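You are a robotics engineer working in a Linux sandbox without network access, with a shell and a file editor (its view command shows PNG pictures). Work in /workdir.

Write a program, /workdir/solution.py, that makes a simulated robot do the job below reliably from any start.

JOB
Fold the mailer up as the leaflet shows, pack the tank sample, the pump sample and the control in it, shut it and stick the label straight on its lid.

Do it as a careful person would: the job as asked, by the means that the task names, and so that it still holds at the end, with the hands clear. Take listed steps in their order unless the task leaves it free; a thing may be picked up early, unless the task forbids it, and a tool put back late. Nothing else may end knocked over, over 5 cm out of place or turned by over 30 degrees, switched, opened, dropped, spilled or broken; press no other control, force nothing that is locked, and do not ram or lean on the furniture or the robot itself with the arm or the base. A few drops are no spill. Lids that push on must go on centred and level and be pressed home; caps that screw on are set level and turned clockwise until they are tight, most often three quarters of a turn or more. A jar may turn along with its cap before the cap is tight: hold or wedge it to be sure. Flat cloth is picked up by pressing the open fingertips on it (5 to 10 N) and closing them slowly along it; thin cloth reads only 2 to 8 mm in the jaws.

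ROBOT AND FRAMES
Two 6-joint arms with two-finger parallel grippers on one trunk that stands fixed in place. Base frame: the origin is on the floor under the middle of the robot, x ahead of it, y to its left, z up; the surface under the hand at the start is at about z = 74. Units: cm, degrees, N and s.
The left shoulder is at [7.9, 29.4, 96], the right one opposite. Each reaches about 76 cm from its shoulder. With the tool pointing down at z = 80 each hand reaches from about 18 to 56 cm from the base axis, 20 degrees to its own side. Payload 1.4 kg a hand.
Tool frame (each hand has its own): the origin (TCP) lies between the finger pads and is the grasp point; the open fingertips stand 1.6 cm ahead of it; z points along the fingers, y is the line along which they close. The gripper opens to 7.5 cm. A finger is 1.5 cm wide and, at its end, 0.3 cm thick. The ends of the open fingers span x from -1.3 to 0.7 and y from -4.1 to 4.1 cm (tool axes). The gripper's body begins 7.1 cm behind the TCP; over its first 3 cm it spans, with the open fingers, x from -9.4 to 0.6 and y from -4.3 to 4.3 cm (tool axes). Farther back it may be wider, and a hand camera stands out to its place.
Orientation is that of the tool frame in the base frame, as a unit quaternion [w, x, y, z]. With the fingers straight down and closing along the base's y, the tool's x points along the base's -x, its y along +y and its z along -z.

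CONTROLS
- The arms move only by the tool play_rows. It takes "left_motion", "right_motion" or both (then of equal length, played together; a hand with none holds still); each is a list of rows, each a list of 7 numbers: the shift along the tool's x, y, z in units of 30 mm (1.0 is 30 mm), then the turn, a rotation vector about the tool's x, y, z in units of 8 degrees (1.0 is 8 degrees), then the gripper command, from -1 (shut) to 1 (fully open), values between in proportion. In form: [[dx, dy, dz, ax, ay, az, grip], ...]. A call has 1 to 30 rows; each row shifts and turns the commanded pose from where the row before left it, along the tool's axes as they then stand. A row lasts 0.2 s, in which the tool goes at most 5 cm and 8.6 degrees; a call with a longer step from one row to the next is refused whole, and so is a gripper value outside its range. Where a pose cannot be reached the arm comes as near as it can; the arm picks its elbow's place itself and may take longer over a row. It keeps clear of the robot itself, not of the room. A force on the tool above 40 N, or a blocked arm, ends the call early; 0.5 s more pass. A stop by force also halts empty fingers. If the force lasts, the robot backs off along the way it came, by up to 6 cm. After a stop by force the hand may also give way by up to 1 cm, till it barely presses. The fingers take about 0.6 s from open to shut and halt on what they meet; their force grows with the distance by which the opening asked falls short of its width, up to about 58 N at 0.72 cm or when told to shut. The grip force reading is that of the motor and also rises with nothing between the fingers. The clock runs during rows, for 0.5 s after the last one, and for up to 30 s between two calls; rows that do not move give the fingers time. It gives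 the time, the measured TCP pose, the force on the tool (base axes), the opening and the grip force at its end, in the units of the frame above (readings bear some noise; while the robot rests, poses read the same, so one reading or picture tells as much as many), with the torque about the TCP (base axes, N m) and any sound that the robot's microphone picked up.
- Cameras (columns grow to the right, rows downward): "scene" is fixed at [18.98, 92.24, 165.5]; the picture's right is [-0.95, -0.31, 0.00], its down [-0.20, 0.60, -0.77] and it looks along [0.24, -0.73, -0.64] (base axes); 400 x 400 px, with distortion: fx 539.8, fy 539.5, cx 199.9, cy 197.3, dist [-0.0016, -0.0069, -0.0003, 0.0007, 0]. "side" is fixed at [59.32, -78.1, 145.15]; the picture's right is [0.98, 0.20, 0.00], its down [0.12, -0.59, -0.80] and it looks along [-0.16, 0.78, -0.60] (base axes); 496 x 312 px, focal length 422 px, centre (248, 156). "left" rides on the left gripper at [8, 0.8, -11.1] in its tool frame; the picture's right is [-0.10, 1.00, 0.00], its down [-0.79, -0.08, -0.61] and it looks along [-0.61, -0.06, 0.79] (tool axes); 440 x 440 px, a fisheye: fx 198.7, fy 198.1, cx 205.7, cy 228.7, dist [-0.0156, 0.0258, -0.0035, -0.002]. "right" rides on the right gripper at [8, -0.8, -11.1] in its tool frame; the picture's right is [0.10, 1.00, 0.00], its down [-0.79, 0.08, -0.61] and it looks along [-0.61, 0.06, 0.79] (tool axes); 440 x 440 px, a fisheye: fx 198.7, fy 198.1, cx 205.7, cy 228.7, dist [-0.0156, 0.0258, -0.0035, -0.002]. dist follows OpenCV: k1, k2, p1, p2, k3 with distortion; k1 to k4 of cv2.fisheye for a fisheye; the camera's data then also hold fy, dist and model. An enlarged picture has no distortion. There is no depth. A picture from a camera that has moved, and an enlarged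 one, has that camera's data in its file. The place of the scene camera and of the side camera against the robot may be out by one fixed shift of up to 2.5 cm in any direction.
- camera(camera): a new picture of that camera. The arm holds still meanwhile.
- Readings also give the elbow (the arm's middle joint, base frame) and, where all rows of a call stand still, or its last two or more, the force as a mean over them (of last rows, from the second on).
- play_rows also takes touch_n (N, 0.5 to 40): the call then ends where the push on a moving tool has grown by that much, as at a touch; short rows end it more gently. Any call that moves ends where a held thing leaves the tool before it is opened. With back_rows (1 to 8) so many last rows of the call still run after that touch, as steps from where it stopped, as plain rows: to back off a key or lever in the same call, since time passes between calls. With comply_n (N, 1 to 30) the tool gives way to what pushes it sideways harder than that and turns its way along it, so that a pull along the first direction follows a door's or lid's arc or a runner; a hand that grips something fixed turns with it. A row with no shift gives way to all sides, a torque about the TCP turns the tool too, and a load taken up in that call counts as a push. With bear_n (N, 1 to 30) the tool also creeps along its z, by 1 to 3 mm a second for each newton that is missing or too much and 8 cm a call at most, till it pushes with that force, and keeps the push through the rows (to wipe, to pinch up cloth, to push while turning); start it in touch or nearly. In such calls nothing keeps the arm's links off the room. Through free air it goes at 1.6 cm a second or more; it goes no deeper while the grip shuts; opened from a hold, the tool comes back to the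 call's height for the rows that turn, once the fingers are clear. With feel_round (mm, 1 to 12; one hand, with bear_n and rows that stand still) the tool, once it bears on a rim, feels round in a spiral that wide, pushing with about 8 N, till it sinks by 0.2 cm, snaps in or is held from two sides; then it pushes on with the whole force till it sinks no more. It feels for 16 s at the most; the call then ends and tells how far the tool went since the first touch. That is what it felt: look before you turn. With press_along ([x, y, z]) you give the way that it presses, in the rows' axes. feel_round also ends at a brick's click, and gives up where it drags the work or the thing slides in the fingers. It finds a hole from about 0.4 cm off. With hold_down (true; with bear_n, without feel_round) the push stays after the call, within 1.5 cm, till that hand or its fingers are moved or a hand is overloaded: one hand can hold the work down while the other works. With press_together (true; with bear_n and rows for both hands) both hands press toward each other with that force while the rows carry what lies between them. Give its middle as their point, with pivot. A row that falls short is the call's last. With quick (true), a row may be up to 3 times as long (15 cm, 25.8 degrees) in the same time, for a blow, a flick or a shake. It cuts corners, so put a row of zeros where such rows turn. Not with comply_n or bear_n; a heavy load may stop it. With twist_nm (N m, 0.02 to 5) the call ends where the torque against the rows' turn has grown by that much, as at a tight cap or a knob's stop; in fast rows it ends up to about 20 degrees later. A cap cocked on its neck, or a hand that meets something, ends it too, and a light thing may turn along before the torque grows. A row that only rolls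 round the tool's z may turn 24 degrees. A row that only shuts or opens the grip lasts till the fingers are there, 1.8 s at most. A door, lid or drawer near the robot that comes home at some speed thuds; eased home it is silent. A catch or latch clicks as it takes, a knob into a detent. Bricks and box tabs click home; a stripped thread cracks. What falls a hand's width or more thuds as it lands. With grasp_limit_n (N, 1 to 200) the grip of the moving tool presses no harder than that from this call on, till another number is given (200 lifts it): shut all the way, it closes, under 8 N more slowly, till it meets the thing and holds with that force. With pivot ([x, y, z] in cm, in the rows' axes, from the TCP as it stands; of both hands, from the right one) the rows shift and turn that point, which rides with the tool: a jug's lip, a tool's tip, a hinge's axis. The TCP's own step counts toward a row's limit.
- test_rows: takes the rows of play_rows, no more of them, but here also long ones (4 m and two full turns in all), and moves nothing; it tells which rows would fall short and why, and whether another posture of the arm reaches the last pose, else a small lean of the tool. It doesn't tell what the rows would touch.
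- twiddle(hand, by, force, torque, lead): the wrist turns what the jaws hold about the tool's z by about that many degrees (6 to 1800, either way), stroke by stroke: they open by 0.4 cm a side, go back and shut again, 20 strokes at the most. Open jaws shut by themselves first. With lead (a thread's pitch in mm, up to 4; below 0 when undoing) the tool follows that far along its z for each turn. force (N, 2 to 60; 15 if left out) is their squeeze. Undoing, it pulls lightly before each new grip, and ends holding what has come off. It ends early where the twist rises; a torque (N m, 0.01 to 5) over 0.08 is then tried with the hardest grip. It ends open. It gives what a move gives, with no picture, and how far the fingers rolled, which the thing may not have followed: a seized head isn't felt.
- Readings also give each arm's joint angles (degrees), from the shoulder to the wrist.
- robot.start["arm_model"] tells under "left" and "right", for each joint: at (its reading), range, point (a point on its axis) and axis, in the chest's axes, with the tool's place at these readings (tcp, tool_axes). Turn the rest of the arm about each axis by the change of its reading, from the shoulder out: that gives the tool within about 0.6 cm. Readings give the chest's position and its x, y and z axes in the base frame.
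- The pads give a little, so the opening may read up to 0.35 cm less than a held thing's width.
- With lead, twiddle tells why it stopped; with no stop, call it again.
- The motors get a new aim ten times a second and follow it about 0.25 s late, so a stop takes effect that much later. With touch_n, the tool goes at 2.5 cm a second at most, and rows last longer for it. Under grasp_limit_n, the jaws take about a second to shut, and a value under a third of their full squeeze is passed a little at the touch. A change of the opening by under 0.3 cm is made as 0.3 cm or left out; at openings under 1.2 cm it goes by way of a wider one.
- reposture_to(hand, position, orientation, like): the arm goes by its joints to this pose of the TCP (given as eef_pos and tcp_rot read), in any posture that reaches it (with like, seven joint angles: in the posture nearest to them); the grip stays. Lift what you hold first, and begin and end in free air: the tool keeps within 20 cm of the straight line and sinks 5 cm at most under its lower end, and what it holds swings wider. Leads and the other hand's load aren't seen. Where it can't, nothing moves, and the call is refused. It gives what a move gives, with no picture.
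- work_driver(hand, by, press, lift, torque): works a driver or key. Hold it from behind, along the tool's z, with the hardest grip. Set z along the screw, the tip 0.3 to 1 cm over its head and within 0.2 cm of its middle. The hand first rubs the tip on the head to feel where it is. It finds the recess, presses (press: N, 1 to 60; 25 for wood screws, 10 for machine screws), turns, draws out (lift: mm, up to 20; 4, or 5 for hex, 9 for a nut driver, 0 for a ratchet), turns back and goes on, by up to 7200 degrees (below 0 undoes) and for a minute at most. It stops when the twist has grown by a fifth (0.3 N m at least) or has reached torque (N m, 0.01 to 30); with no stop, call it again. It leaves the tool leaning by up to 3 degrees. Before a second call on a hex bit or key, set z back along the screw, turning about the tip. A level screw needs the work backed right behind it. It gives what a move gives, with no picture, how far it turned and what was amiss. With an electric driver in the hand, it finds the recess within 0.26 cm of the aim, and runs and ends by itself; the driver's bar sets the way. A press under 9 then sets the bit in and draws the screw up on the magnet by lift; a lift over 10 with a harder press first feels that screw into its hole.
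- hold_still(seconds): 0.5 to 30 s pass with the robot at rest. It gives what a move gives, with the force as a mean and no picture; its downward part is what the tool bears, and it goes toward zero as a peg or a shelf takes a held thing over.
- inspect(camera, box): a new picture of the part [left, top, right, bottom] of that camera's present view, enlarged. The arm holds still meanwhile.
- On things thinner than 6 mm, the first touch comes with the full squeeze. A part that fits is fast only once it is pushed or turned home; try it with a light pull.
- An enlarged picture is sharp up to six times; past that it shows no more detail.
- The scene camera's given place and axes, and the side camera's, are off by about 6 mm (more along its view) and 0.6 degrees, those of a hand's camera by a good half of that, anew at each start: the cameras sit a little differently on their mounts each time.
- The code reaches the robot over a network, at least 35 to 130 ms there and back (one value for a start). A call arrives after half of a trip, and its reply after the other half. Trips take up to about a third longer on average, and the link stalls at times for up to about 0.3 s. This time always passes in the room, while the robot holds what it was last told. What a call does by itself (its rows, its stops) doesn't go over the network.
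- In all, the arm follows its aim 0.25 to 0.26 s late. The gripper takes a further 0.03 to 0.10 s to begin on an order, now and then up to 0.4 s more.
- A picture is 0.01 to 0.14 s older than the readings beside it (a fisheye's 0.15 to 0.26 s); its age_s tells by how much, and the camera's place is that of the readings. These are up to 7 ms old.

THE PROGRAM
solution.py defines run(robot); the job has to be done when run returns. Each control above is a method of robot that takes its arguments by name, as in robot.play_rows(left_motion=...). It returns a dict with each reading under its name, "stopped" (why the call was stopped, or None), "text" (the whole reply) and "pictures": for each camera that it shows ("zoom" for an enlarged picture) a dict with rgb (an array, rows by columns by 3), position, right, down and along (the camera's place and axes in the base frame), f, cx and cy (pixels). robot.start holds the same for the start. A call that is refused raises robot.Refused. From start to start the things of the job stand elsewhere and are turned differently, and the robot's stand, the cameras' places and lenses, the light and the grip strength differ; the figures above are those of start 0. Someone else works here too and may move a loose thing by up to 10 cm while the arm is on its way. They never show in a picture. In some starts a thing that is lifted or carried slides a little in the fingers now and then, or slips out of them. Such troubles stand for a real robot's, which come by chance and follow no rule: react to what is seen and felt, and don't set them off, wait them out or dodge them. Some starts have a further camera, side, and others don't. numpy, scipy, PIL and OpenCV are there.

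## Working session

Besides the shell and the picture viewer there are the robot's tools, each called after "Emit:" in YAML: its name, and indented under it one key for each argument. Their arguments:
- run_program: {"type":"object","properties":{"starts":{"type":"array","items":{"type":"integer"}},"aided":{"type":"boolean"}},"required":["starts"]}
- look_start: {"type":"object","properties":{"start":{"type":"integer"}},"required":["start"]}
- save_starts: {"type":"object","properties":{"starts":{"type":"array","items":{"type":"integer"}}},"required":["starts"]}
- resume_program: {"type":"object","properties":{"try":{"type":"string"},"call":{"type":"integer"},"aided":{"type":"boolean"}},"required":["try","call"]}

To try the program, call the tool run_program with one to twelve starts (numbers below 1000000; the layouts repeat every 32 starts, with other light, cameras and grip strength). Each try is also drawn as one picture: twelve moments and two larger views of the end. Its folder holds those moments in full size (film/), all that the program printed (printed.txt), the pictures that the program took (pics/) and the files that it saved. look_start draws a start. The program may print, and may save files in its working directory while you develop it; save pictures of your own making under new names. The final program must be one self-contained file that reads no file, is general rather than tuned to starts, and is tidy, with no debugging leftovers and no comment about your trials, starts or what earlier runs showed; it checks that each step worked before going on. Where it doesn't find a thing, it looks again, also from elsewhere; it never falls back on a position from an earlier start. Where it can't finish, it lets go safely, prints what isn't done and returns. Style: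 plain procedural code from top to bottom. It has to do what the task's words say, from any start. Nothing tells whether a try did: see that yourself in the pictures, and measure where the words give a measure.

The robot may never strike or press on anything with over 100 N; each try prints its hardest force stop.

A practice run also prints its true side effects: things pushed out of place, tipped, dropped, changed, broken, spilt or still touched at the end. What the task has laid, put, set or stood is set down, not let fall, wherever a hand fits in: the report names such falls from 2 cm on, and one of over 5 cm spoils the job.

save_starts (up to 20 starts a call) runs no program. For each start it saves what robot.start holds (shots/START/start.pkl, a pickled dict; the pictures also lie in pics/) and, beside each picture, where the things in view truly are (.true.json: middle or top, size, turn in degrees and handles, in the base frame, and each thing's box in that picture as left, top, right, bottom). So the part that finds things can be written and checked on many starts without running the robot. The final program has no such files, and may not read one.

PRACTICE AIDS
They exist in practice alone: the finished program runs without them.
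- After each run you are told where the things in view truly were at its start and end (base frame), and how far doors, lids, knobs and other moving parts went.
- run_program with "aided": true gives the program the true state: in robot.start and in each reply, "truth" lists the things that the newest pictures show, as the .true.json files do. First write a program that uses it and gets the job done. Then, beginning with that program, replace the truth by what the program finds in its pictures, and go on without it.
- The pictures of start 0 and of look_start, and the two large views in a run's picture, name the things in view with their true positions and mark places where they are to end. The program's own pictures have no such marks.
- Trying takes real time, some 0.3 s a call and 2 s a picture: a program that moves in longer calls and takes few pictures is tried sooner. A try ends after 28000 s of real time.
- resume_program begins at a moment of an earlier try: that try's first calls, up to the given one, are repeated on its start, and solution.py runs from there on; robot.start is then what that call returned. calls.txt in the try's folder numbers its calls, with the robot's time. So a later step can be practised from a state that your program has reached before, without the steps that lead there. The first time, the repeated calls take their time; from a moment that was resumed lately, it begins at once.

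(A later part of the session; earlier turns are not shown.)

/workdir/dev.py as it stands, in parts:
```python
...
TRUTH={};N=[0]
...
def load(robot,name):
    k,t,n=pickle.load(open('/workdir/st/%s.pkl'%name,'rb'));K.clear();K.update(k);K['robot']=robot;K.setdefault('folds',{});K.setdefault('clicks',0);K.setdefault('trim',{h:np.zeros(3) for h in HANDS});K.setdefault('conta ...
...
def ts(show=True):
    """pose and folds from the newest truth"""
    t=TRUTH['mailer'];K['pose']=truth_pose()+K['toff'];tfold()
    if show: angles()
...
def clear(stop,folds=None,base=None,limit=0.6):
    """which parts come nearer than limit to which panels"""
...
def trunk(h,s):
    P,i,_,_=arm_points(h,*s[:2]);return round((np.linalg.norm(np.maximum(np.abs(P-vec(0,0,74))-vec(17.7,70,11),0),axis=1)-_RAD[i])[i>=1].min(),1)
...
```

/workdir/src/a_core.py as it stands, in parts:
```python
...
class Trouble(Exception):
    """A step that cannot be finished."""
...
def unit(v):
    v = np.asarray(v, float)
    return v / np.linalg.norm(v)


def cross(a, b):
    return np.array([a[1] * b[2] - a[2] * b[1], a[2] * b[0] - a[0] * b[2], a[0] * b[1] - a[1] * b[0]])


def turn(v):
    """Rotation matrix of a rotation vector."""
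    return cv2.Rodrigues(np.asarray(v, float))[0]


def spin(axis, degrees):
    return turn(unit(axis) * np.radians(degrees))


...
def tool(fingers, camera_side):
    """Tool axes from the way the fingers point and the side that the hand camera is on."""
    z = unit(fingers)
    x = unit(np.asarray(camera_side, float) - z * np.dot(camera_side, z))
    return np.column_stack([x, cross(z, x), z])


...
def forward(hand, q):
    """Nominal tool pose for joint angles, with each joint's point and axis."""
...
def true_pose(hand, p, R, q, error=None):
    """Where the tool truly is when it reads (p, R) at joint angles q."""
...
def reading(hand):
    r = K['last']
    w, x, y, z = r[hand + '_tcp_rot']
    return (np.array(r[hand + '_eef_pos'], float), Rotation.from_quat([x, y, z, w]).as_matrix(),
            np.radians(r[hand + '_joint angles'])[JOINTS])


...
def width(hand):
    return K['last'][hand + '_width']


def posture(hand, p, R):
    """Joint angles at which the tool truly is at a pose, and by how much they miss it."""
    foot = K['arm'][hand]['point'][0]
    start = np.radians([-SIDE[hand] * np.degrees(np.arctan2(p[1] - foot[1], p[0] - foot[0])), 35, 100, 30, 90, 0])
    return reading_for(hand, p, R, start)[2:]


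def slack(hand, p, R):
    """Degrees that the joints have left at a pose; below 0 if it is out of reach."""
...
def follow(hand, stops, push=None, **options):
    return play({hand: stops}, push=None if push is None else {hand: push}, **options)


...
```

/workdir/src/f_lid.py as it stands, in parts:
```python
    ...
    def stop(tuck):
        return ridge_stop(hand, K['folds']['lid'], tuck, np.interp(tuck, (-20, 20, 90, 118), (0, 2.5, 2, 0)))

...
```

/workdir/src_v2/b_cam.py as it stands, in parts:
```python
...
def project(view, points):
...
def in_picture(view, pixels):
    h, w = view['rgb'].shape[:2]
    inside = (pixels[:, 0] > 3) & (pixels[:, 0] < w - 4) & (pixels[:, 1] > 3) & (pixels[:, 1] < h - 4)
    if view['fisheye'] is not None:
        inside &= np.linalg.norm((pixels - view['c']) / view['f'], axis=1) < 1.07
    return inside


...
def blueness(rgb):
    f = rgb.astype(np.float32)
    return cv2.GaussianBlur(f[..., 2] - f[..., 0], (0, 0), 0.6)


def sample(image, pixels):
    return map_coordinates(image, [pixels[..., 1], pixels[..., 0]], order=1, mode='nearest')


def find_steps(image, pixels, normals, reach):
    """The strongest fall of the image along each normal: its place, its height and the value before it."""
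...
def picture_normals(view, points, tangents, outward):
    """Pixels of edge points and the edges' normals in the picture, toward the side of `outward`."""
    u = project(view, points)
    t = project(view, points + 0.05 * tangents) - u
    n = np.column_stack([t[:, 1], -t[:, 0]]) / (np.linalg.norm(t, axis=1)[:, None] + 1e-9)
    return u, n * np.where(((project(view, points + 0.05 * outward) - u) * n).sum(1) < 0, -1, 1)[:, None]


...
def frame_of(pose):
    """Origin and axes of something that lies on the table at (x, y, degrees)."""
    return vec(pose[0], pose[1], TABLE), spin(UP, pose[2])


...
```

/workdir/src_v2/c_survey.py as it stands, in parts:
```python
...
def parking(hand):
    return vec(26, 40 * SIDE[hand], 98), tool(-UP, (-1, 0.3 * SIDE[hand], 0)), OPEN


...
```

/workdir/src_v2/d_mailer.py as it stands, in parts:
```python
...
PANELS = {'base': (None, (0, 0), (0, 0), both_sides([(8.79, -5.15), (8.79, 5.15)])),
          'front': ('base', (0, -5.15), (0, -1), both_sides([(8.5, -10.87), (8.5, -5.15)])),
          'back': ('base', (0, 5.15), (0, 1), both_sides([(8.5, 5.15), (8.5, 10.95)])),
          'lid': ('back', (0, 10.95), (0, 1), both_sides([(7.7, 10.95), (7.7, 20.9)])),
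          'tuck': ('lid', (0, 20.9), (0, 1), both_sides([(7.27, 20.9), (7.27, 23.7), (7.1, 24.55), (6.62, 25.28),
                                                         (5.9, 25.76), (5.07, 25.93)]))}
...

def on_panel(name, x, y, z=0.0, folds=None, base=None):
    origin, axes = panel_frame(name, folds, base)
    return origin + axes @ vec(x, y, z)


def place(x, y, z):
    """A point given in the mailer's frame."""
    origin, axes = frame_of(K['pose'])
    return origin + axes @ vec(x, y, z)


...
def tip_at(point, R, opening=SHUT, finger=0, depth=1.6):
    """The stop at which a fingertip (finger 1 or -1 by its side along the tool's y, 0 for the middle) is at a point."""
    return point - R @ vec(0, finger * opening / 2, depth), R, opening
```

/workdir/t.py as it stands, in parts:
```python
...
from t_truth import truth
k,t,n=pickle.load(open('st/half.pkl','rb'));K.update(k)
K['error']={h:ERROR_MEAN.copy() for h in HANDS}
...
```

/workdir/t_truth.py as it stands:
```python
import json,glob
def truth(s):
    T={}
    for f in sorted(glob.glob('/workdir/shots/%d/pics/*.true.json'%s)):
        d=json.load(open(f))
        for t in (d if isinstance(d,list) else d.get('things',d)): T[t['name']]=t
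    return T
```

```bash
cd /workdir; cat > src/d_room.py <<'E'


# ---------------------------------------------------------------- room to move

# A finger and the rest of the hand as balls (x, y, z, radius) in the tool frame.
FINGER_BALLS = np.array([(0, 0.1, 1.0, 0.7), (-0.5, 0.2, -0.2, 1.1), (-1.1, 0.3, -1.6, 1.7), (-0.6, 0.8, -3.6, 1.5),
                         (-3.2, 0.3, -3.7, 1.7), (-0.7, 1.3, -5.7, 1.7), (-3.5, 0.7, -5.9, 1.7), (-6, 0.4, -6, 1.5)])
HAND_BALLS = np.array([(x, y, -8.6, 2.2) for x in (-7.6, -4.4, -1.2) for y in (-2.8, 0, 2.8)]
                      + [(-4.4, 0, z, 3.5) for z in (-12.5, -15.5, -18.5)] + [(2, 0, -13.3, 1.3), (5, 0, -12.3, 1.3), (8, 0, -11.3, 2.2)])
TRUNK = (vec(0, 0, TABLE), np.eye(3), vec(-20, -70, -20), vec(17, 70, 10))
JAR_RADIUS, JAR_HEIGHT, FEEDER_HEIGHT = 1.8, 3.4, 7.5


def hand_balls(p, R, opening):
    finger = FINGER_BALLS + (0, opening / 2, 0, 0)
    balls = np.vstack([finger, finger * (1, -1, 1, 1), HAND_BALLS])
    return np.column_stack([p + balls[:, :3] @ R.T, balls[:, 3]])


def arm_balls(hand, q, opening, first=2):
    """The hand and the arm's links from a joint on, as balls."""
    a, A, points, _ = forward(hand, q)
    links = np.vstack([np.linspace(points[j], points[j + 1], 7 if j < 3 else 3) for j in range(first, 5)])
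    return np.vstack([hand_balls(*true_pose(hand, a, A, q), opening), np.column_stack([links, np.full(len(links), 4.3)])])


def jar_block(spot):
    return vec(*spot[:2], TABLE), np.eye(3), vec(-JAR_RADIUS, -JAR_RADIUS, 0), vec(JAR_RADIUS, JAR_RADIUS, JAR_HEIGHT)


def feeder_block():
    return (*frame_of(K['label']), vec(-6, -4, 0), vec(6, 10.3, FEEDER_HEIGHT))


def standing_things():
    """The feeder and the jars that stand on the table, as blocks: origin, axes, lowest and highest corner."""
    return [jar_block(spot) for spot in K['jars'].values()] + ([] if K['label'] is None else [feeder_block()])


def mailer_blocks():
    return [(*frame, vec(*np.min(PANELS[name][3], 0), -0.2), vec(*np.max(PANELS[name][3], 0), 0.2))
            for name, frame in panel_frames(K['pose'], K['folds']).items()]


def gap(balls, blocks):
    """The least distance from balls to blocks."""
    origin, axes, low, high = (np.array(part) for part in zip(*blocks))
    local = np.einsum('bnk,bkj->bnj', balls[None, :, :3] - origin[:, None], axes)
    beyond = np.maximum(np.maximum(low[:, None] - local, local - high[:, None]), 0)
    return (np.linalg.norm(beyond, axis=2) - balls[:, 3]).min()


def gap_between(balls, others):
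    return (np.linalg.norm(balls[:, None, :3] - others[None, :, :3], axis=2) - balls[:, 3:] - others[:, 3]).min()


def travel(hand, stop, *further, hanging=0.0, **options):
    """Take a hand to a stop round whatever is in the way, and on through further stops. Something may hang from its tips."""
    blocks = standing_things() + mailer_blocks() + [TRUNK]
    other = arm_balls(OTHER[hand], reading(OTHER[hand])[2], width(OTHER[hand]))
    opening = K['opening'][hand]
    wide = max(opening, stop[2] or 0)

    def room(q):
        balls = arm_balls(hand, q, wide)
        if hanging:
            p, R = true_pose(hand, *forward(hand, q)[:2], q)
            balls = np.vstack([balls, np.r_[p + R[:, 2] * hanging, hanging]])
        return min(gap(balls, blocks), (balls[:, 2] - balls[:, 3]).min() - TABLE, gap_between(balls, other) - 1.5)

    def squeeze(postures):
        """By how much a way through postures comes too near to anything, but for what its ends force on it."""
        steps = np.vstack([np.linspace(a, b, int(np.abs(b - a).max() / 0.07) + 2) for a, b in zip(postures, postures[1:])])
        rooms, along = np.array([room(q) for q in steps]), np.r_[0, np.cumsum(np.abs(np.diff(steps, axis=0)).max(1))]
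        return (np.minimum(np.minimum(rooms[0] + 5 * along, rooms[-1] + 5 * (along[-1] - along)), 3.0) - rooms).max()

    (a, A), (b, B, _) = K['goal'][hand], stop
    leave = {'': [], 'back': [(a - 7 * A[:, 2], A)], 'up': [(a + 7 * UP, A)], 'high': [(a - 4 * A[:, 2] + 13 * UP, A)]}
    enter = {'': [], 'back': [(b - 7 * B[:, 2], B)], 'up': [(b + 7 * UP, B)], 'high': [(b - 4 * B[:, 2] + 13 * UP, B)]}
    leave, enter = ({key: [posture(hand, *via) for via in vias] for key, vias in ends.items()} for ends in (leave, enter))
    ways = [first + last for first in leave.values() for last in enter.values()]
    ways = sorted(ways, key=len) + [first + [posture(hand, *parking(hand)[:2])] + last for first in leave.values() for last in enter.values()]
    start, (end, miss), best = K['command'][hand][2], posture(hand, b, B), (np.inf, None)
    if miss > 0.5:
        raise Trouble(f'the {hand} hand cannot reach where it has to go')
    for vias in ways:
        if best[0] > 0.4 and all(miss < 0.5 for _, miss in vias):
            postures = [start] + [q for q, _ in vias] + [end]
            best = min(best, (squeeze(postures), postures), key=lambda way_: way_[0])
    if best[0] > 1.0:
        print('   squeeze', hand, round(best[0], 1))
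    steps = [q for a, b in zip(best[1], best[1][1:]) for q in np.linspace(a, b, int(np.abs(b - a).max() / 0.13) + 2)[1:]]
    stops = [(*true_pose(hand, *forward(hand, q)[:2], q), opening if 2 * k < len(steps) else stop[2]) for k, q in enumerate(steps[:-1])]
    return follow(hand, stops + [stop, *further], **{'speed': 4, **options})
E
cat > src/d_sight.py <<'E'


# ---------------------------------------------------------------- seeing the folded mailer

def rim(outline, spacing):
    """Points along a panel's outline, each with the way along it and the way outward."""
    corners, rows = np.array(outline, float), []
    for a, b in zip(corners, np.roll(corners, -1, 0)):
        d, count = unit(b - a), int(np.linalg.norm(b - a) / spacing) + 1
        out = vec(d[1], -d[0]) * np.sign(vec(d[1], -d[0]) @ (a - corners.mean(0)))
        rows += [[(*(a + (b - a) * k / count), 0), (*d, 0), (*out, 0)] for k in range(count)]
    return np.array(rows)


COARSE_RIMS = {name: rim(panel[3], 2.5)[:, 0] for name, panel in PANELS.items()}
FINE_RIMS = {name: rim(panel[3], 0.5) for name, panel in PANELS.items()}


def face_toward(view, origin, axes):
    """The origin of that face of a panel which a camera sees."""
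    return origin + axes[:, 2] * CARD / 2 * np.sign((view['p'] - origin) @ axes[:, 2])


def silhouette(view, frames):
    mask = np.zeros(view['rgb'].shape[:2], np.uint8)
    rims = [face_toward(view, origin, axes) + COARSE_RIMS[name] @ axes.T for name, (origin, axes) in frames.items()]
    pixels = np.int32(np.clip(project(view, np.vstack(rims)), -2000, 2000) * 16)
    for part in np.split(pixels, np.cumsum([len(points) for points in rims])[:-1]):
        cv2.fillPoly(mask, [part], 1, shift=4)
    return mask


def unhidden(view, blocks=()):
    """The pixels of a view that neither the arms nor the given blocks cover."""
    h, w = view['rgb'].shape[:2]
    mask = in_picture(view, np.mgrid[:w, :h].T.reshape(-1, 2)).reshape(h, w).astype(np.uint8)
    for *centre, radius in view['arms']:
        ray = centre - view['p']
        distance = np.linalg.norm(ray)
        if distance > radius + 2 and ray @ view['R'][:, 2] > 0.1 * distance:
            u, v = unit(cross(ray, view['R'][:, 0] + 0.1)), unit(cross(ray, cross(ray, view['R'][:, 0] + 0.1)))
            ring = [centre + (radius + 0.02 + 0.005 * distance) * (u * cos(a) + v * sin(a)) for a in range(0, 360, 36)]
            cv2.fillPoly(mask, [np.int32(np.clip(project(view, ring), -2000, 2000))], 0)
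    for origin, axes, low, high in blocks:
        corners = origin + np.array(np.meshgrid(*zip(low - 0.4, high + 0.4))).reshape(3, -1).T @ axes.T
        if ((corners - view['p']) @ view['R'][:, 2]).min() > 0:
            cv2.fillConvexPoly(mask, cv2.convexHull(np.int32(np.clip(project(view, corners), -2000, 2000))), 0)
    return mask


def tint_of(rgb):
    f = cv2.GaussianBlur(rgb.astype(np.float32), (0, 0), 0.7)
    return (f[..., 2] - f[..., 0]) / (f[..., 2] + f[..., 0] + 20)


def prepared(view):
    """A view with what the fit needs. Its score is the area (cm2) of a pixel, counted for blue card and against all else."""
    free, tint = unhidden(view, standing_things()), tint_of(view['rgb'])
    near = (cv2.dilate(silhouette(view, panel_frames(K['pose'], K['folds'])), np.ones((61, 61))) > 0) & (free > 0)
    plain = tint[near & (tint < 0.17)]
    limit = np.clip(np.median(plain) if len(plain) else 0, -0.1, 0.08) * 0.55 + 0.16
    size = np.linalg.norm(place(0, 0, 3) - view['p']) / view['f'][0]
    return dict(view, free=free, blue=blueness(view['rgb']), card=np.clip((tint - limit) / 0.07, -1, 1), size=size,
                score=np.clip((tint - limit) / 0.07, -1, 1) * free * np.float32(size ** 2))


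def overlap(views, frames):
    return sum(float(view['score'][silhouette(view, frames) > 0].sum()) for view in views)


def edge_marks(view, frames, reach):
    """Points of the panels on the silhouette's edge, and where the picture shows that edge."""
    mask, marks = silhouette(view, frames), []
    for name, (origin, axes) in frames.items():
        local = FINE_RIMS[name][:, 0] + FINE_RIMS[name][:, 1] * 0.1 + (face_toward(view, origin, axes) - origin) @ axes
        u, n = picture_normals(view, origin + local @ axes.T, FINE_RIMS[name][:, 1] @ axes.T, FINE_RIMS[name][:, 2] @ axes.T)
        edge = in_picture(view, u) & (sample(mask, u + 1.8 * n) + sample(mask, u + 4 * n) == 0) & (sample(mask, u - 3 * n) > 0)
        if edge.any():
            found, fall, _ = find_steps(view['blue'], u[edge], n[edge], reach)
            good = (fall > 6) & (sample(view['card'], found - 2.5 * n[edge]) > 0.3) & (sample(view['card'], found + 3 * n[edge]) < 0)
            good &= sample(view['free'], found + 2 * n[edge]) * sample(view['free'], found - n[edge]) > 0
            marks.append((view, name, local[edge][good], found[good], n[edge][good]))
    return marks


def fit_mailer(views, doubts, shift_doubt=0.6):
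    """Fit the mailer's pose and the angles of some creases (name: doubt in degrees) to views.

    Returns the share of the expected blue that the views show, and what doubt is left of each value."""
    views, names = [prepared(view) for view in views], list(doubts)
    guess = np.r_[K['pose'], [K['folds'].get(name, 0.0) for name in names]]
    spread = np.r_[shift_doubt, shift_doubt, 4 * shift_doubt, [doubts[name] for name in names]]

    def frames_at(x):
        return panel_frames(x[:3], {**K['folds'], **dict(zip(names, x[3:]))})

    def worth(x):
        return overlap(views, frames_at(x)) - 0.6 * (((x - guess) / spread) ** 2).sum()

    def misfit(x, marks):
        frames = frames_at(x)
        return np.concatenate([((project(view, frames[name][0] + local @ frames[name][1].T) - found) * n).sum(1) * view['size'] / 0.3
                               for view, name, local, found, n in marks] + [(x - guess) / spread * 0.5])

    x = guess.copy()
    for trials in (np.linspace(-2.5, 2.5, 11), np.linspace(-1, 1, 7), np.linspace(-0.3, 0.3, 5)):
        for step in np.diag(spread):
            x = max((x + k * step for k in trials), key=worth)
    for reach in (0.7, 0.45, 0.3):
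        marks = [mark for view in views for mark in edge_marks(view, frames_at(x), float(np.clip(round(reach / view['size']), 2, 9)))]
        fit = least_squares(misfit, x, args=(marks,), loss='cauchy', f_scale=0.6, x_scale=spread, diff_step=None, max_nfev=8)
        x = fit.x
    K['pose'] = x[:3]
    K['folds'].update(zip(names, x[3:]))
    masks = [silhouette(view, frames_at(x)) > 0 for view in views]
    shown = sum((view['score'][mask] > 0).sum() for view, mask in zip(views, masks))
    left = np.sqrt(np.diag(np.linalg.inv(fit.jac.T @ fit.jac + np.diag(0.75 / spread ** 2))))
    return shown / max(1, sum(view['free'][mask].sum() for view, mask in zip(views, masks))), dict(zip(['x', 'y', 'yaw'] + names, left))
E
python3 - <<'E'
s=open('/workdir/src/d_mailer.py').read()
s=s.replace('''def on_panel(''','''def panel_frames(pose, folds):
    """The frames of all panels at once."""
    origin, axes = frame_of(pose)
    frames = {'base': (origin + UP * CARD / 2, axes)}
    for name, (parent, hinge, outward, _) in list(PANELS.items())[1:]:
        (origin, axes), hinge = frames[parent], vec(*hinge, 0)
        fold = turn(vec(outward[1], -outward[0], 0) * np.radians(folds.get(name, 0.0)))
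        frames[name] = origin + axes @ (hinge - fold @ hinge), axes @ fold
    return frames


def on_panel(''',1)
open('/workdir/src/d_mailer.py','w').write(s)
E
cat > t_fit.py <<'E'
from dev import *
import sys
k,t,n=pickle.load(open('st/half.pkl','rb'));K.update(k);K['jars']={};K['label']=None
rng=np.random.default_rng(0);tiles=[]
for f in sorted(glob.glob('views/'+sys.argv[1]+'*.pkl')):
    d=pickle.load(open(f,'rb'));TRUTH.clear();TRUTH.update(d['truth']);v=d['view']
    if TRUTH['mailer']['centre'][2]>74.25: continue
    K['toff']=d['toff'];K['folds']={};ts(False);pose=K['pose'].copy();folds=dict(K['folds'])
    v['arms']=np.vstack([arm_balls(h,posture(h,*d['tools'][h][:2])[0],d['tools'][h][2],1) for h in HANDS])
    names=sys.argv[2].split(',')
    K['pose']=pose+rng.normal(size=3)*(0.5,0.5,2)
    for nme in names: K['folds'][nme]+=rng.normal()*10
    t0=time.time();q,left=fit_mailer([v],{nme:12 for nme in names})
    print(f[6:-4],'%.1fs q=%.2f'%(time.time()-t0,q),K['pose']-pose,' '.join('%s %.0f%+.0f(%.0f)'%(nme,folds[nme],K['folds'][nme]-folds[nme],left[nme]) for nme in names),vec(left['x'],left['y'],left['yaw']))
    p=prepared(v);im=v['rgb'][...,::-1].copy();im[p['free']==0]//=2
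    m=silhouette(v,panel_frames(K['pose'],K['folds']));cv2.drawContours(im,cv2.findContours(m,cv2.RETR_LIST,cv2.CHAIN_APPROX_NONE)[0],-1,(0,255,255),1)
    cv2.putText(im,f[6:-4],(2,14),0,0.5,(0,0,255),1);tiles.append(im)
tiles=tiles[:15]+[tiles[0]*0]*4
cv2.imwrite('v/a.png',np.vstack([np.hstack(tiles[i:i+5]) for i in range(0,len(tiles)-4,5)]))
E
python3 t_fit.py '08[457]' 'front,right back ear,right front ear,left back ear'
```

```text
084_079_right 0.2s q=0.96 [0.13 -0.04 -0.6] front 50+0(2) right back ear 0-1(1) right front ear -1+0(1) left back ear 0+13(12) [0.06 0.05 0.23]
084_093_right 0.2s q=0.99 [0.34 -0.29 -0.72] front 143+22(6) right back ear 0-2(6) right front ear -13-24(11) left back ear -6-2(4) [0.04 0.17 0.42]
084_096_right 0.2s q=0.96 [0.22 0.11 -0.12] front 84+7(12) right back ear 0-4(4) right front ear -1-2(3) left back ear -3+0(3) [0.05 0.09 0.31]
084_108_right 0.2s q=0.98 [-0.05 0.3 1.81] front 84+38(3) right back ear 138+1(12) right front ear -1-44(13) left back ear -3-9(12) [0.09 0.25 0.62]
084_111_right 0.2s q=0.94 [0.07 -0.05 -0.18] front 84-1(1) right back ear 80+55(13) right front ear -1-0(2) left back ear -2-0(2) [0.03 0.04 0.16]
084_116_right 0.2s q=0.98 [-0.08 0.24 0.41] front 89+5(2) right back ear 80+6(13) right front ear 146-80(14) left back ear 0-5(5) [0.1 0.1 0.41]
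084_119_right 0.2s q=0.97 [0.3 0.32 -0.13] front 83-0(1) right back ear 80+1(13) right front ear 84+15(12) left back ear -1+18(12) [0.07 0.05 0.3]
085_128_right 0.2s q=0.91 [-0.03 0.35 0.81] front 83-0(1) right back ear 80+7(12) right front ear 84-14(4) left back ear 2-0(2) [0.05 0.05 0.28]
085_131_right 0.2s q=0.91 [-0.09 0.33 0.84] front 83-0(1) right back ear 90-4(12) right front ear 90-12(2) left back ear 2-1(3) [0.05 0.05 0.29]
085_133_right 0.2s q=0.91 [-0.16 0.28 0.74] front 83+0(1) right back ear 90+13(12) right front ear 90+6(12) left back ear 2-1(3) [0.05 0.05 0.32]
085_135_right 0.2s q=0.91 [-0.07 0.03 0.58] front 83+1(2) right back ear 90+18(12) right front ear 90-9(2) left back ear 2-2(5) [0.06 0.08 0.39]
085_137_right 0.2s q=0.96 [-0.05 0.28 0.12] front 84+0(2) right back ear 89-6(12) right front ear 89-4(12) left back ear 2-6(5) [0.06 0.1 0.48]
085_139_right 0.2s q=0.97 [0.05 0.15 0.72] front 84+2(3) right back ear 90-8(12) right front ear 90+17(12) left back ear 2-2(5) [0.06 0.07 0.45]
085_141_right 0.2s q=0.96 [-0.3 0.28 -0.28] front 84-1(2) right back ear 90+10(12) right front ear 90+2(12) left back ear 2-4(5) [0.06 0.09 0.5]
085_143_right 0.2s q=0.96 [0.09 -0.01 -0.03] front 84+4(3) right back ear 89-2(12) right front ear 89-3(3) left back ear 1+1(7) [0.06 0.07 0.46]
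087_148_right 0.2s q=0.94 [0.25 -0.1 -0.2] front 88-30(4) right back ear 90+4(12) right front ear 89-6(12) left back ear 2+1(4) [0.06 0.05 0.34]
087_152_right 0.2s q=0.95 [-0.23 0.41 -0.11] front 88-1(1) right back ear 90+14(12) right front ear 90+7(12) left back ear 1-7(4) [0.05 0.1 0.45]
087_158_left 0.2s q=0.95 [0.07 -0.16 0.64] front 88-1(1) right back ear 90-14(12) right front ear 90-1(12) left back ear 0+0(1) [0.04 0.16 0.16]
087_170_left 0.2s q=0.97 [0.24 -0.08 0.57] front 88+0(2) right back ear 90-10(12) right front ear 90+5(12) left back ear 146+4(12) [0.05 0.09 0.31]
087_173_left 0.2s q=0.93 [0.21 0.18 0.55] front 88+0(2) right back ear 90+12(12) right front ear 90-20(12) left back ear 85+56(13) [0.04 0.04 0.16]
087_178_left 0.2s q=0.98 [-0.11 -0.23 -0.9] front 89+1(3) right back ear 90+3(12) right front ear 90-4(12) left back ear 85-10(13) [0.09 0.09 0.36]
087_181_left 0.2s q=0.90 [0.05 0.03 -0.14] front 89+1(1) right back ear 90+1(12) right front ear 90-6(12) left back ear 85+6(13) [0.06 0.06 0.25]
087_190_left 0.2s q=0.90 [0.24 -0.13 0.52] front 89-1(2) right back ear 90-12(12) right front ear 90-15(13) left back ear 86+5(12) [0.05 0.06 0.41]
087_197_left 0.2s q=0.94 [0.25 -0.3 1.23] front 89+2(4) right back ear 90-0(12) right front ear 90+1(12) left back ear 90-15(12) [0.07 0.08 0.59]
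087_207_left 0.2s q=0.93 [0.12 -0.12 0.36] front 89-1(2) right back ear 90+9(12) right front ear 90+4(12) left back ear 89+6(12) [0.06 0.05 0.52]
087_212_right 0.2s q=0.93 [0.25 -0.28 0.21] front 89-1(2) right back ear 90-2(12) right front ear 89-4(2) left back ear 89-10(12) [0.05 0.07 0.44]
```

View /workdir/v/a.png

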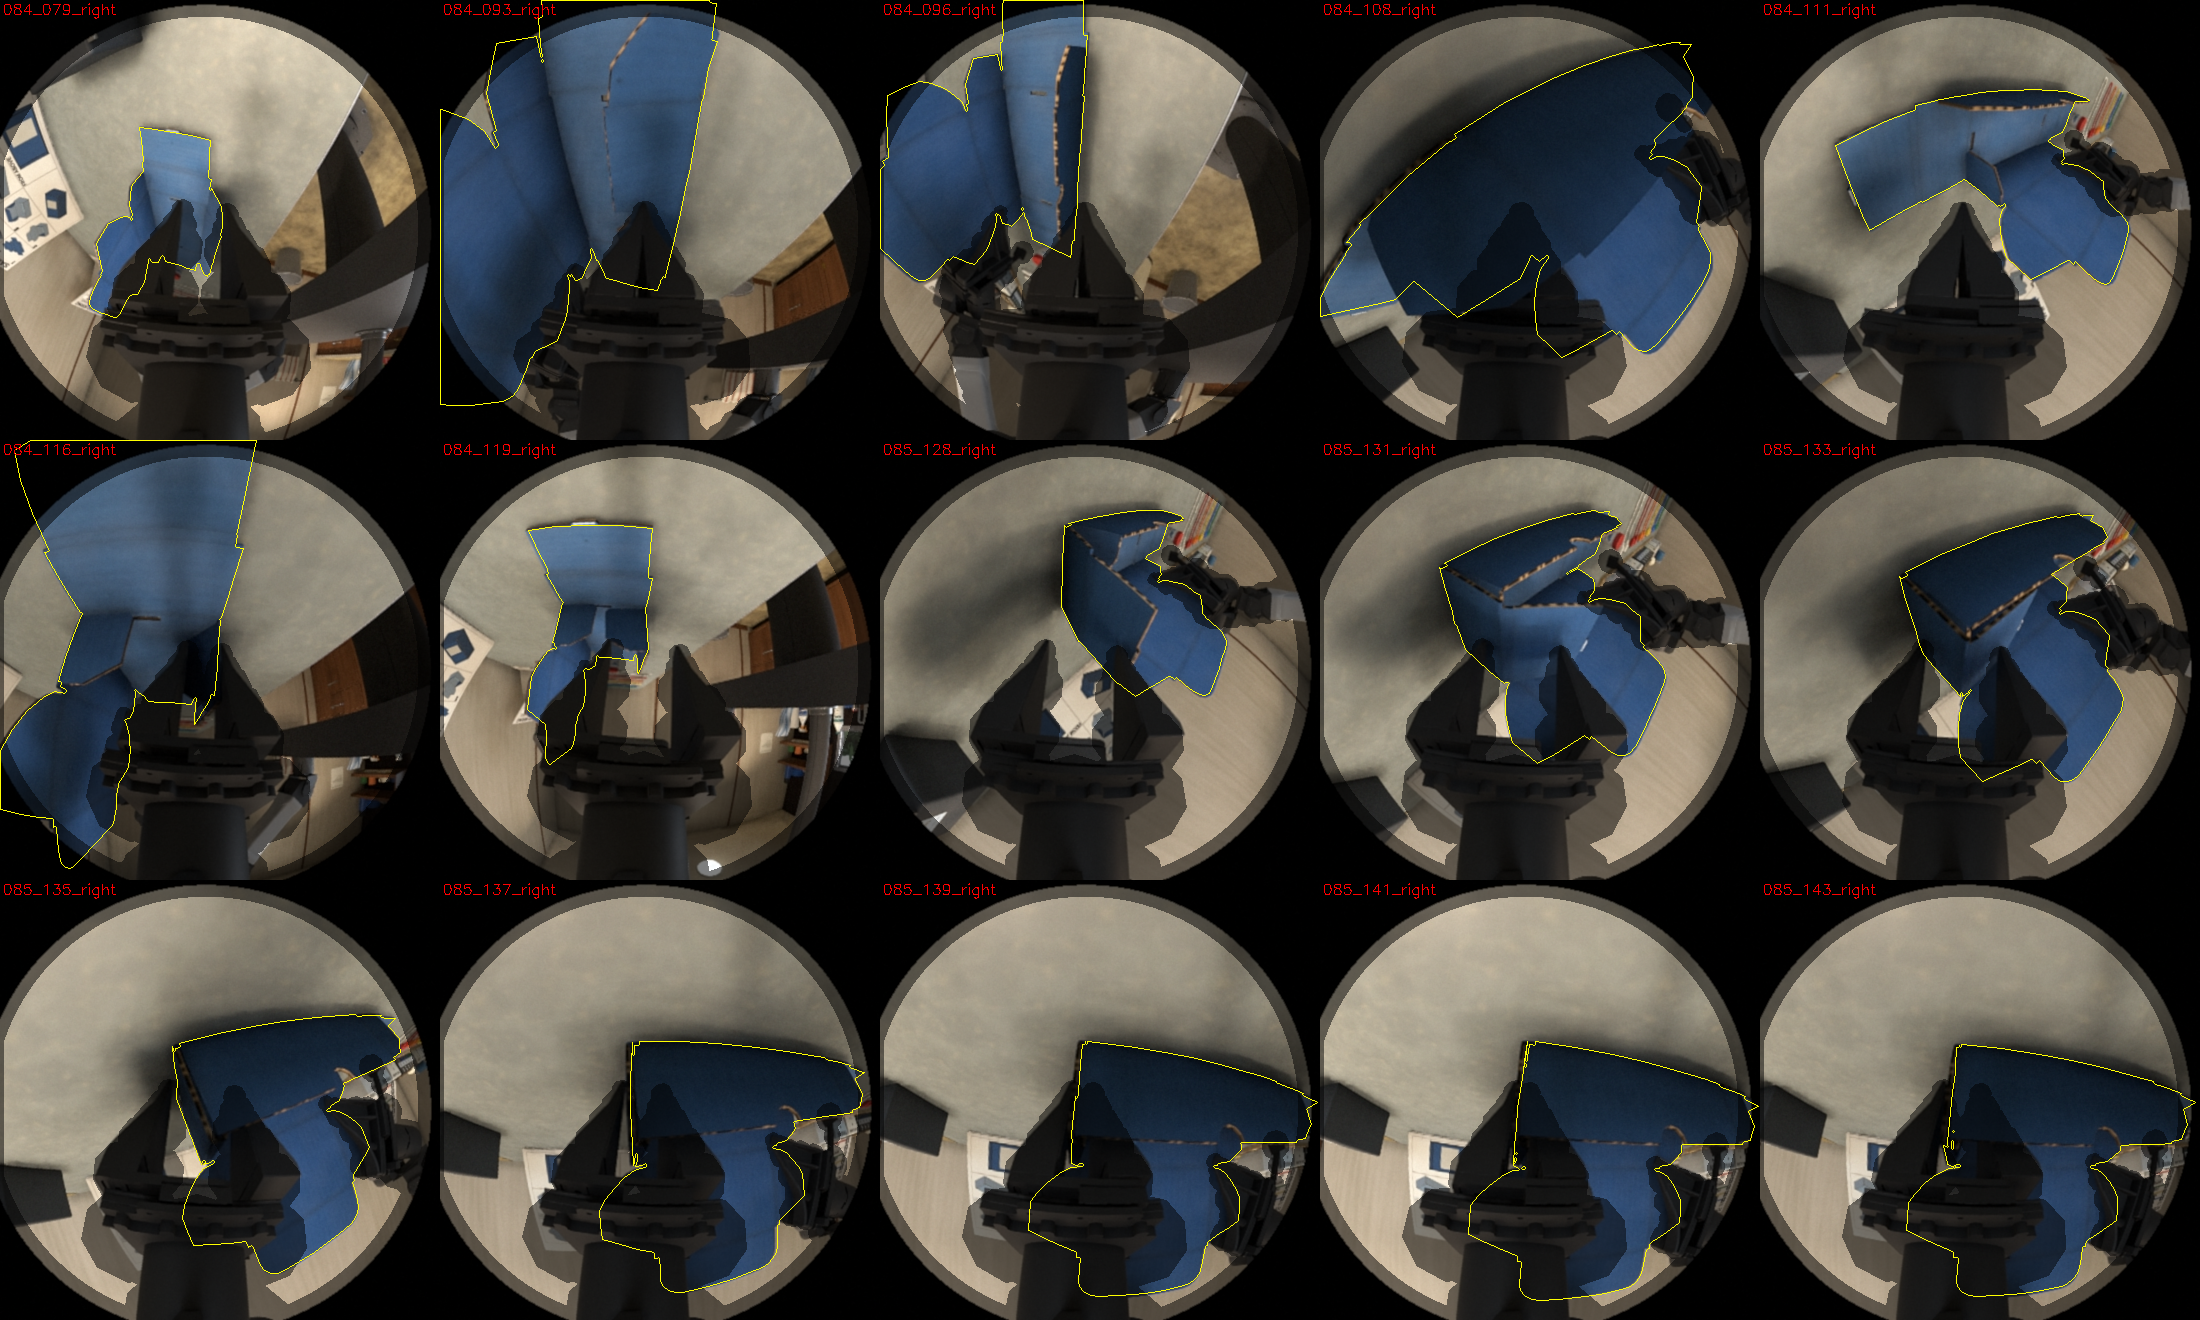

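```bash
cd /workdir; cat runs/030_start29/printed.txt | cut -c1-170 | head -30; cat > t.py <<'E'
from dev import *
from t_truth import truth
k,t,n=pickle.load(open('st/half.pkl','rb'));K.update(k)
K['error']={h:ERROR_MEAN.copy() for h in HANDS}
def ok(s,h):
    return min(slack(h,*s[:2]),3*trunk(h,s))
def pry(side,x,rock,lean=0):
    R=frame_of(K['pose'])[1]@spin((0,1,0),side*lean)@tool((0,-sin(rock),-cos(rock)),(side,0,0))
    finger = 1 if R[:, 1] @ way(0, 1, 0) > 0 else -1
    return tip_at(place(x,-3.7,0.3),R,7,finger)
for s in range(32):
    T=truth(s)['mailer'];K['pose']=vec(*T['centre'][:2],T['yaw']);out=[]
    for rock in (18,35):
      for lean in (0,15):
        best=max((min(ok(pry(side,x,r,lean),h) for r in (-2,rock)),h[0],side,x) for h in HANDS for side in (1,-1) for x in (-6,-3,3,6))
        out.append('%d/%d: %3d %s %2d %2d'%(rock,lean,*best))
    print(s,K['pose'],*out,sep='   ')
E
python3 t.py
```

```text
   T#30 [39.6, -6.9, 74.1] -90.0 0 
#34 shut r tip=[ 3.59 -4.47  0.  ] lag=[ 0.07 -0.49 -0.23]/1.1 F=[-3. -1. 18.] w=6.73/9N
#35 rocked r tip=[ 3.58 -4.44 -0.09] lag=[ 0.06 -0.44 -0.41]/1.2 F=[-1. -2. 23.] w=6.60/10N
   T#35 [39.5, -6.9, 74.1] -90.0 0 front=23
   T#37 [39.7, -6.9, 74.2] -90.0 0 front=5
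#41 shut r tip=[ 3.61 -4.37 -0.03] lag=[ 0.1  -0.49 -0.29]/0.8 F=[ 1. -2. 18.] w=6.86/10N
#42 rocked r tip=[ 3.75 -5.02  0.09] lag=[ 0.2  -0.62 -0.55]/2.6 F=[-4.  4. 18.] w=5.35/14N
   T#42 [39.9, -7.0, 74.1] -90.0 0 front=42
   T#44 [40.3, -7.0, 74.2] -90.0 0 front=18
#48 shut r tip=[ 3.66 -4.33 -0.03] lag=[ 0.15 -0.54 -0.25]/1.2 F=[ 1. -2. 16.] w=6.53/9N
#49 rocked r tip=[ 3.66 -4.77 -0.01] lag=[ 0.13 -0.71 -0.6 ]/2.4 F=[-0. -3. 20.] w=5.25/12N
   T#49 [40.7, -6.9, 74.1] -90.0 0 front=54
   T#51 [40.9, -7.0, 74.2] -90.0 0 front=26
#55 shut r tip=[ 3.64 -3.97 -0.01] lag=[ 0.11 -0.48 -0.26]/1.0 F=[-2.  1. 15.] w=6.53/6N
#56 rocked r tip=[ 3.63 -4.05 -0.05] lag=[ 0.11  0.44 -1.24]/1.3 F=[ 0. -2. 20.] w=3.04/0N
   T#56 [40.8, -7.0, 74.1] -90.0 0 front=101
   T#58 [42.6, -6.8, 74.2] -90.0 0 front=51
saved pried at call 58
every row is in reach
0   [38.9 -0.7 -102]   18/0:  28 r  1  3   18/15:  32 r  1 -6   35/0:  10 r  1  6   35/15:  25 r  1  6
1   [50.8 -9.8 74]   18/0:   0 r  1 -6   18/15:  29 r -1 -6   35/0:   0 r  1 -6   35/15:  29 r -1 -6
2   [37.7 -2.3 -110]   18/0:  26 r  1  3   18/15:  32 r  1 -6   35/0:  20 r  1  6   35/15:  27 r  1 -3
3   [51.6 11.6 130]   18/0:  19 l  1  6   18/15:  46 l  1  6   35/0:  19 l  1  6   35/15:  46 l  1  6
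4   [48 -4.9 -124]   18/0:  26 r  1  6   18/15:  46 r  1  3   35/0:   4 r  1  6   35/15:  28 r  1  6
5   [35.8 17.1 -102]   18/0:  21 l  1 -6   18/15:  20 l  1 -6   35/0:  18 l  1 -3   35/15:  17 l -1 -3
6   [40.6 0.7 -109]   18/0:  30 r  1  6   18/15:  38 r  1 -3   35/0:  10 r  1  6   35/15:  28 r  1  6
7   [37.3 1.8 -120]   18/0:  27 l  1 -6   18/15:  31 r  1 -6   35/0:  21 r  1  3   35/15:  28 r  1 -6
8   [48.1 -8.4 123]   18/0:  13 r  1 -3   18/15:  26 l  1  6   35/0:  13 r  1 -3   35/15:  26 l  1  6
9   [44.3 2.7 -104]   18/0:  18 r  1  6   18/15:  40 r  1  6   35/0:   0 r -1  6   35/15:  11 r  1  6
10   [35.7 -7.1 -107]   18/0:  27 r  1 -6   18/15:  25 r  1 -6   35/0:  19 r  1  3   35/15:  25 r  1 -6
11   [44 -2.6 -81]   18/0:  20 r  1  6   18/15:  37 l -1 -6   35/0:   0 r  1  3   35/15:   6 l -1 -6
12   [43.2 3.9 -119]   18/0:  25 r  1  6   18/15:  36 r  1  3   35/0:   6 r  1  6   35/15:  32 r  1  6
13   [47.1 -5.6 -121]   18/0:  27 r  1  6   18/15:  46 r  1  3   35/0:   6 r  1  6   35/15:  26 r  1  6
14   [51.2 4.2 103]   18/0:  10 r  1 -6   18/15:   0 l -1 -3   35/0:  10 r  1 -3   35/15:  10 r  1 -6
15   [45.7 1.9 137]   18/0:  31 l  1  6   18/15:  53 l  1  3   35/0:  31 l  1  6   35/15:  46 l  1  3
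16   [44 -3.1 -113]   18/0:  29 r  1  6   18/15:  41 r  1  3   35/0:   7 r  1  6   35/15:  25 r  1  6
17   [33 -4.3 -74]   18/0:  16 l -1  3   18/15:  16 l -1  6   35/0:  12 r -1  6   35/15:  16 l -1  6
18   [38.6 3.6 -80]   18/0:  27 l -1 -3   18/15:  30 l -1  6   35/0:  12 l -1 -6   35/15:  24 l -1 -6
19   [41.7 11.8 -86]   18/0:  33 l -1 -6   18/15:  37 l -1  6   35/0:   8 l -1 -6   35/15:  13 l -1 -6
20   [47.4 6.3 -83]   18/0:  20 l -1 -6   18/15:  32 l -1 -6   35/0:   0 l -1 -3   35/15:   7 r  1  3
21   [48.2 7.9 140]   18/0:  32 l  1  6   18/15:  57 l  1  6   35/0:  32 l  1  6   35/15:  48 l  1  6
22   [32.1 0.4 -104]   18/0:  15 r  1 -6   18/15:  13 r  1 -6   35/0:  10 r  1 -3   35/15:  13 r  1 -6
23   [38.3 16 -86]   18/0:  27 l -1  6   18/15:  27 l -1  6   35/0:  16 l -1 -6   35/15:  19 l -1 -3
24   [37.2 8.5 -88]   18/0:  23 l -1  6   18/15:  23 l -1  6   35/0:  14 l -1 -6   35/15:  20 l -1 -6
25   [37 -4.3 -31]   18/0:  26 r -1  3   18/15:  30 r -1  6   35/0:  18 l -1 -3   35/15:  24 l -1  3
26   [47.8 8.7 -168]   18/0:  26 l  1  6   18/15:  41 l  1  3   35/0:   0 l  1  6   35/15:  16 l  1  6
27   [44.8 -5.5 -36]   18/0:  21 r -1 -6   18/15:  33 l -1 -3   35/0:  17 l -1 -6   35/15:  33 l -1 -3
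28   [36.2 2.5 -56]   18/0:  28 l -1  3   18/15:  28 l -1  6   35/0:  19 l -1 -3   35/15:  28 l -1  6
29   [39.6 -6.9 -90]   18/0:  29 r  1  6   18/15:  29 r  1  6   35/0:   7 r  1  6   35/15:  14 r  1  6
30   [47.2 8.8 -73]   18/0:  25 l -1 -6   18/15:  40 l -1 -6   35/0:   0 l  1  6   35/15:  11 l -1 -6
31   [46.7 11 -82]   18/0:  25 l -1 -6   18/15:  34 l -1 -6   35/0:   2 l  1 -6   35/15:   8 r  1  6
```

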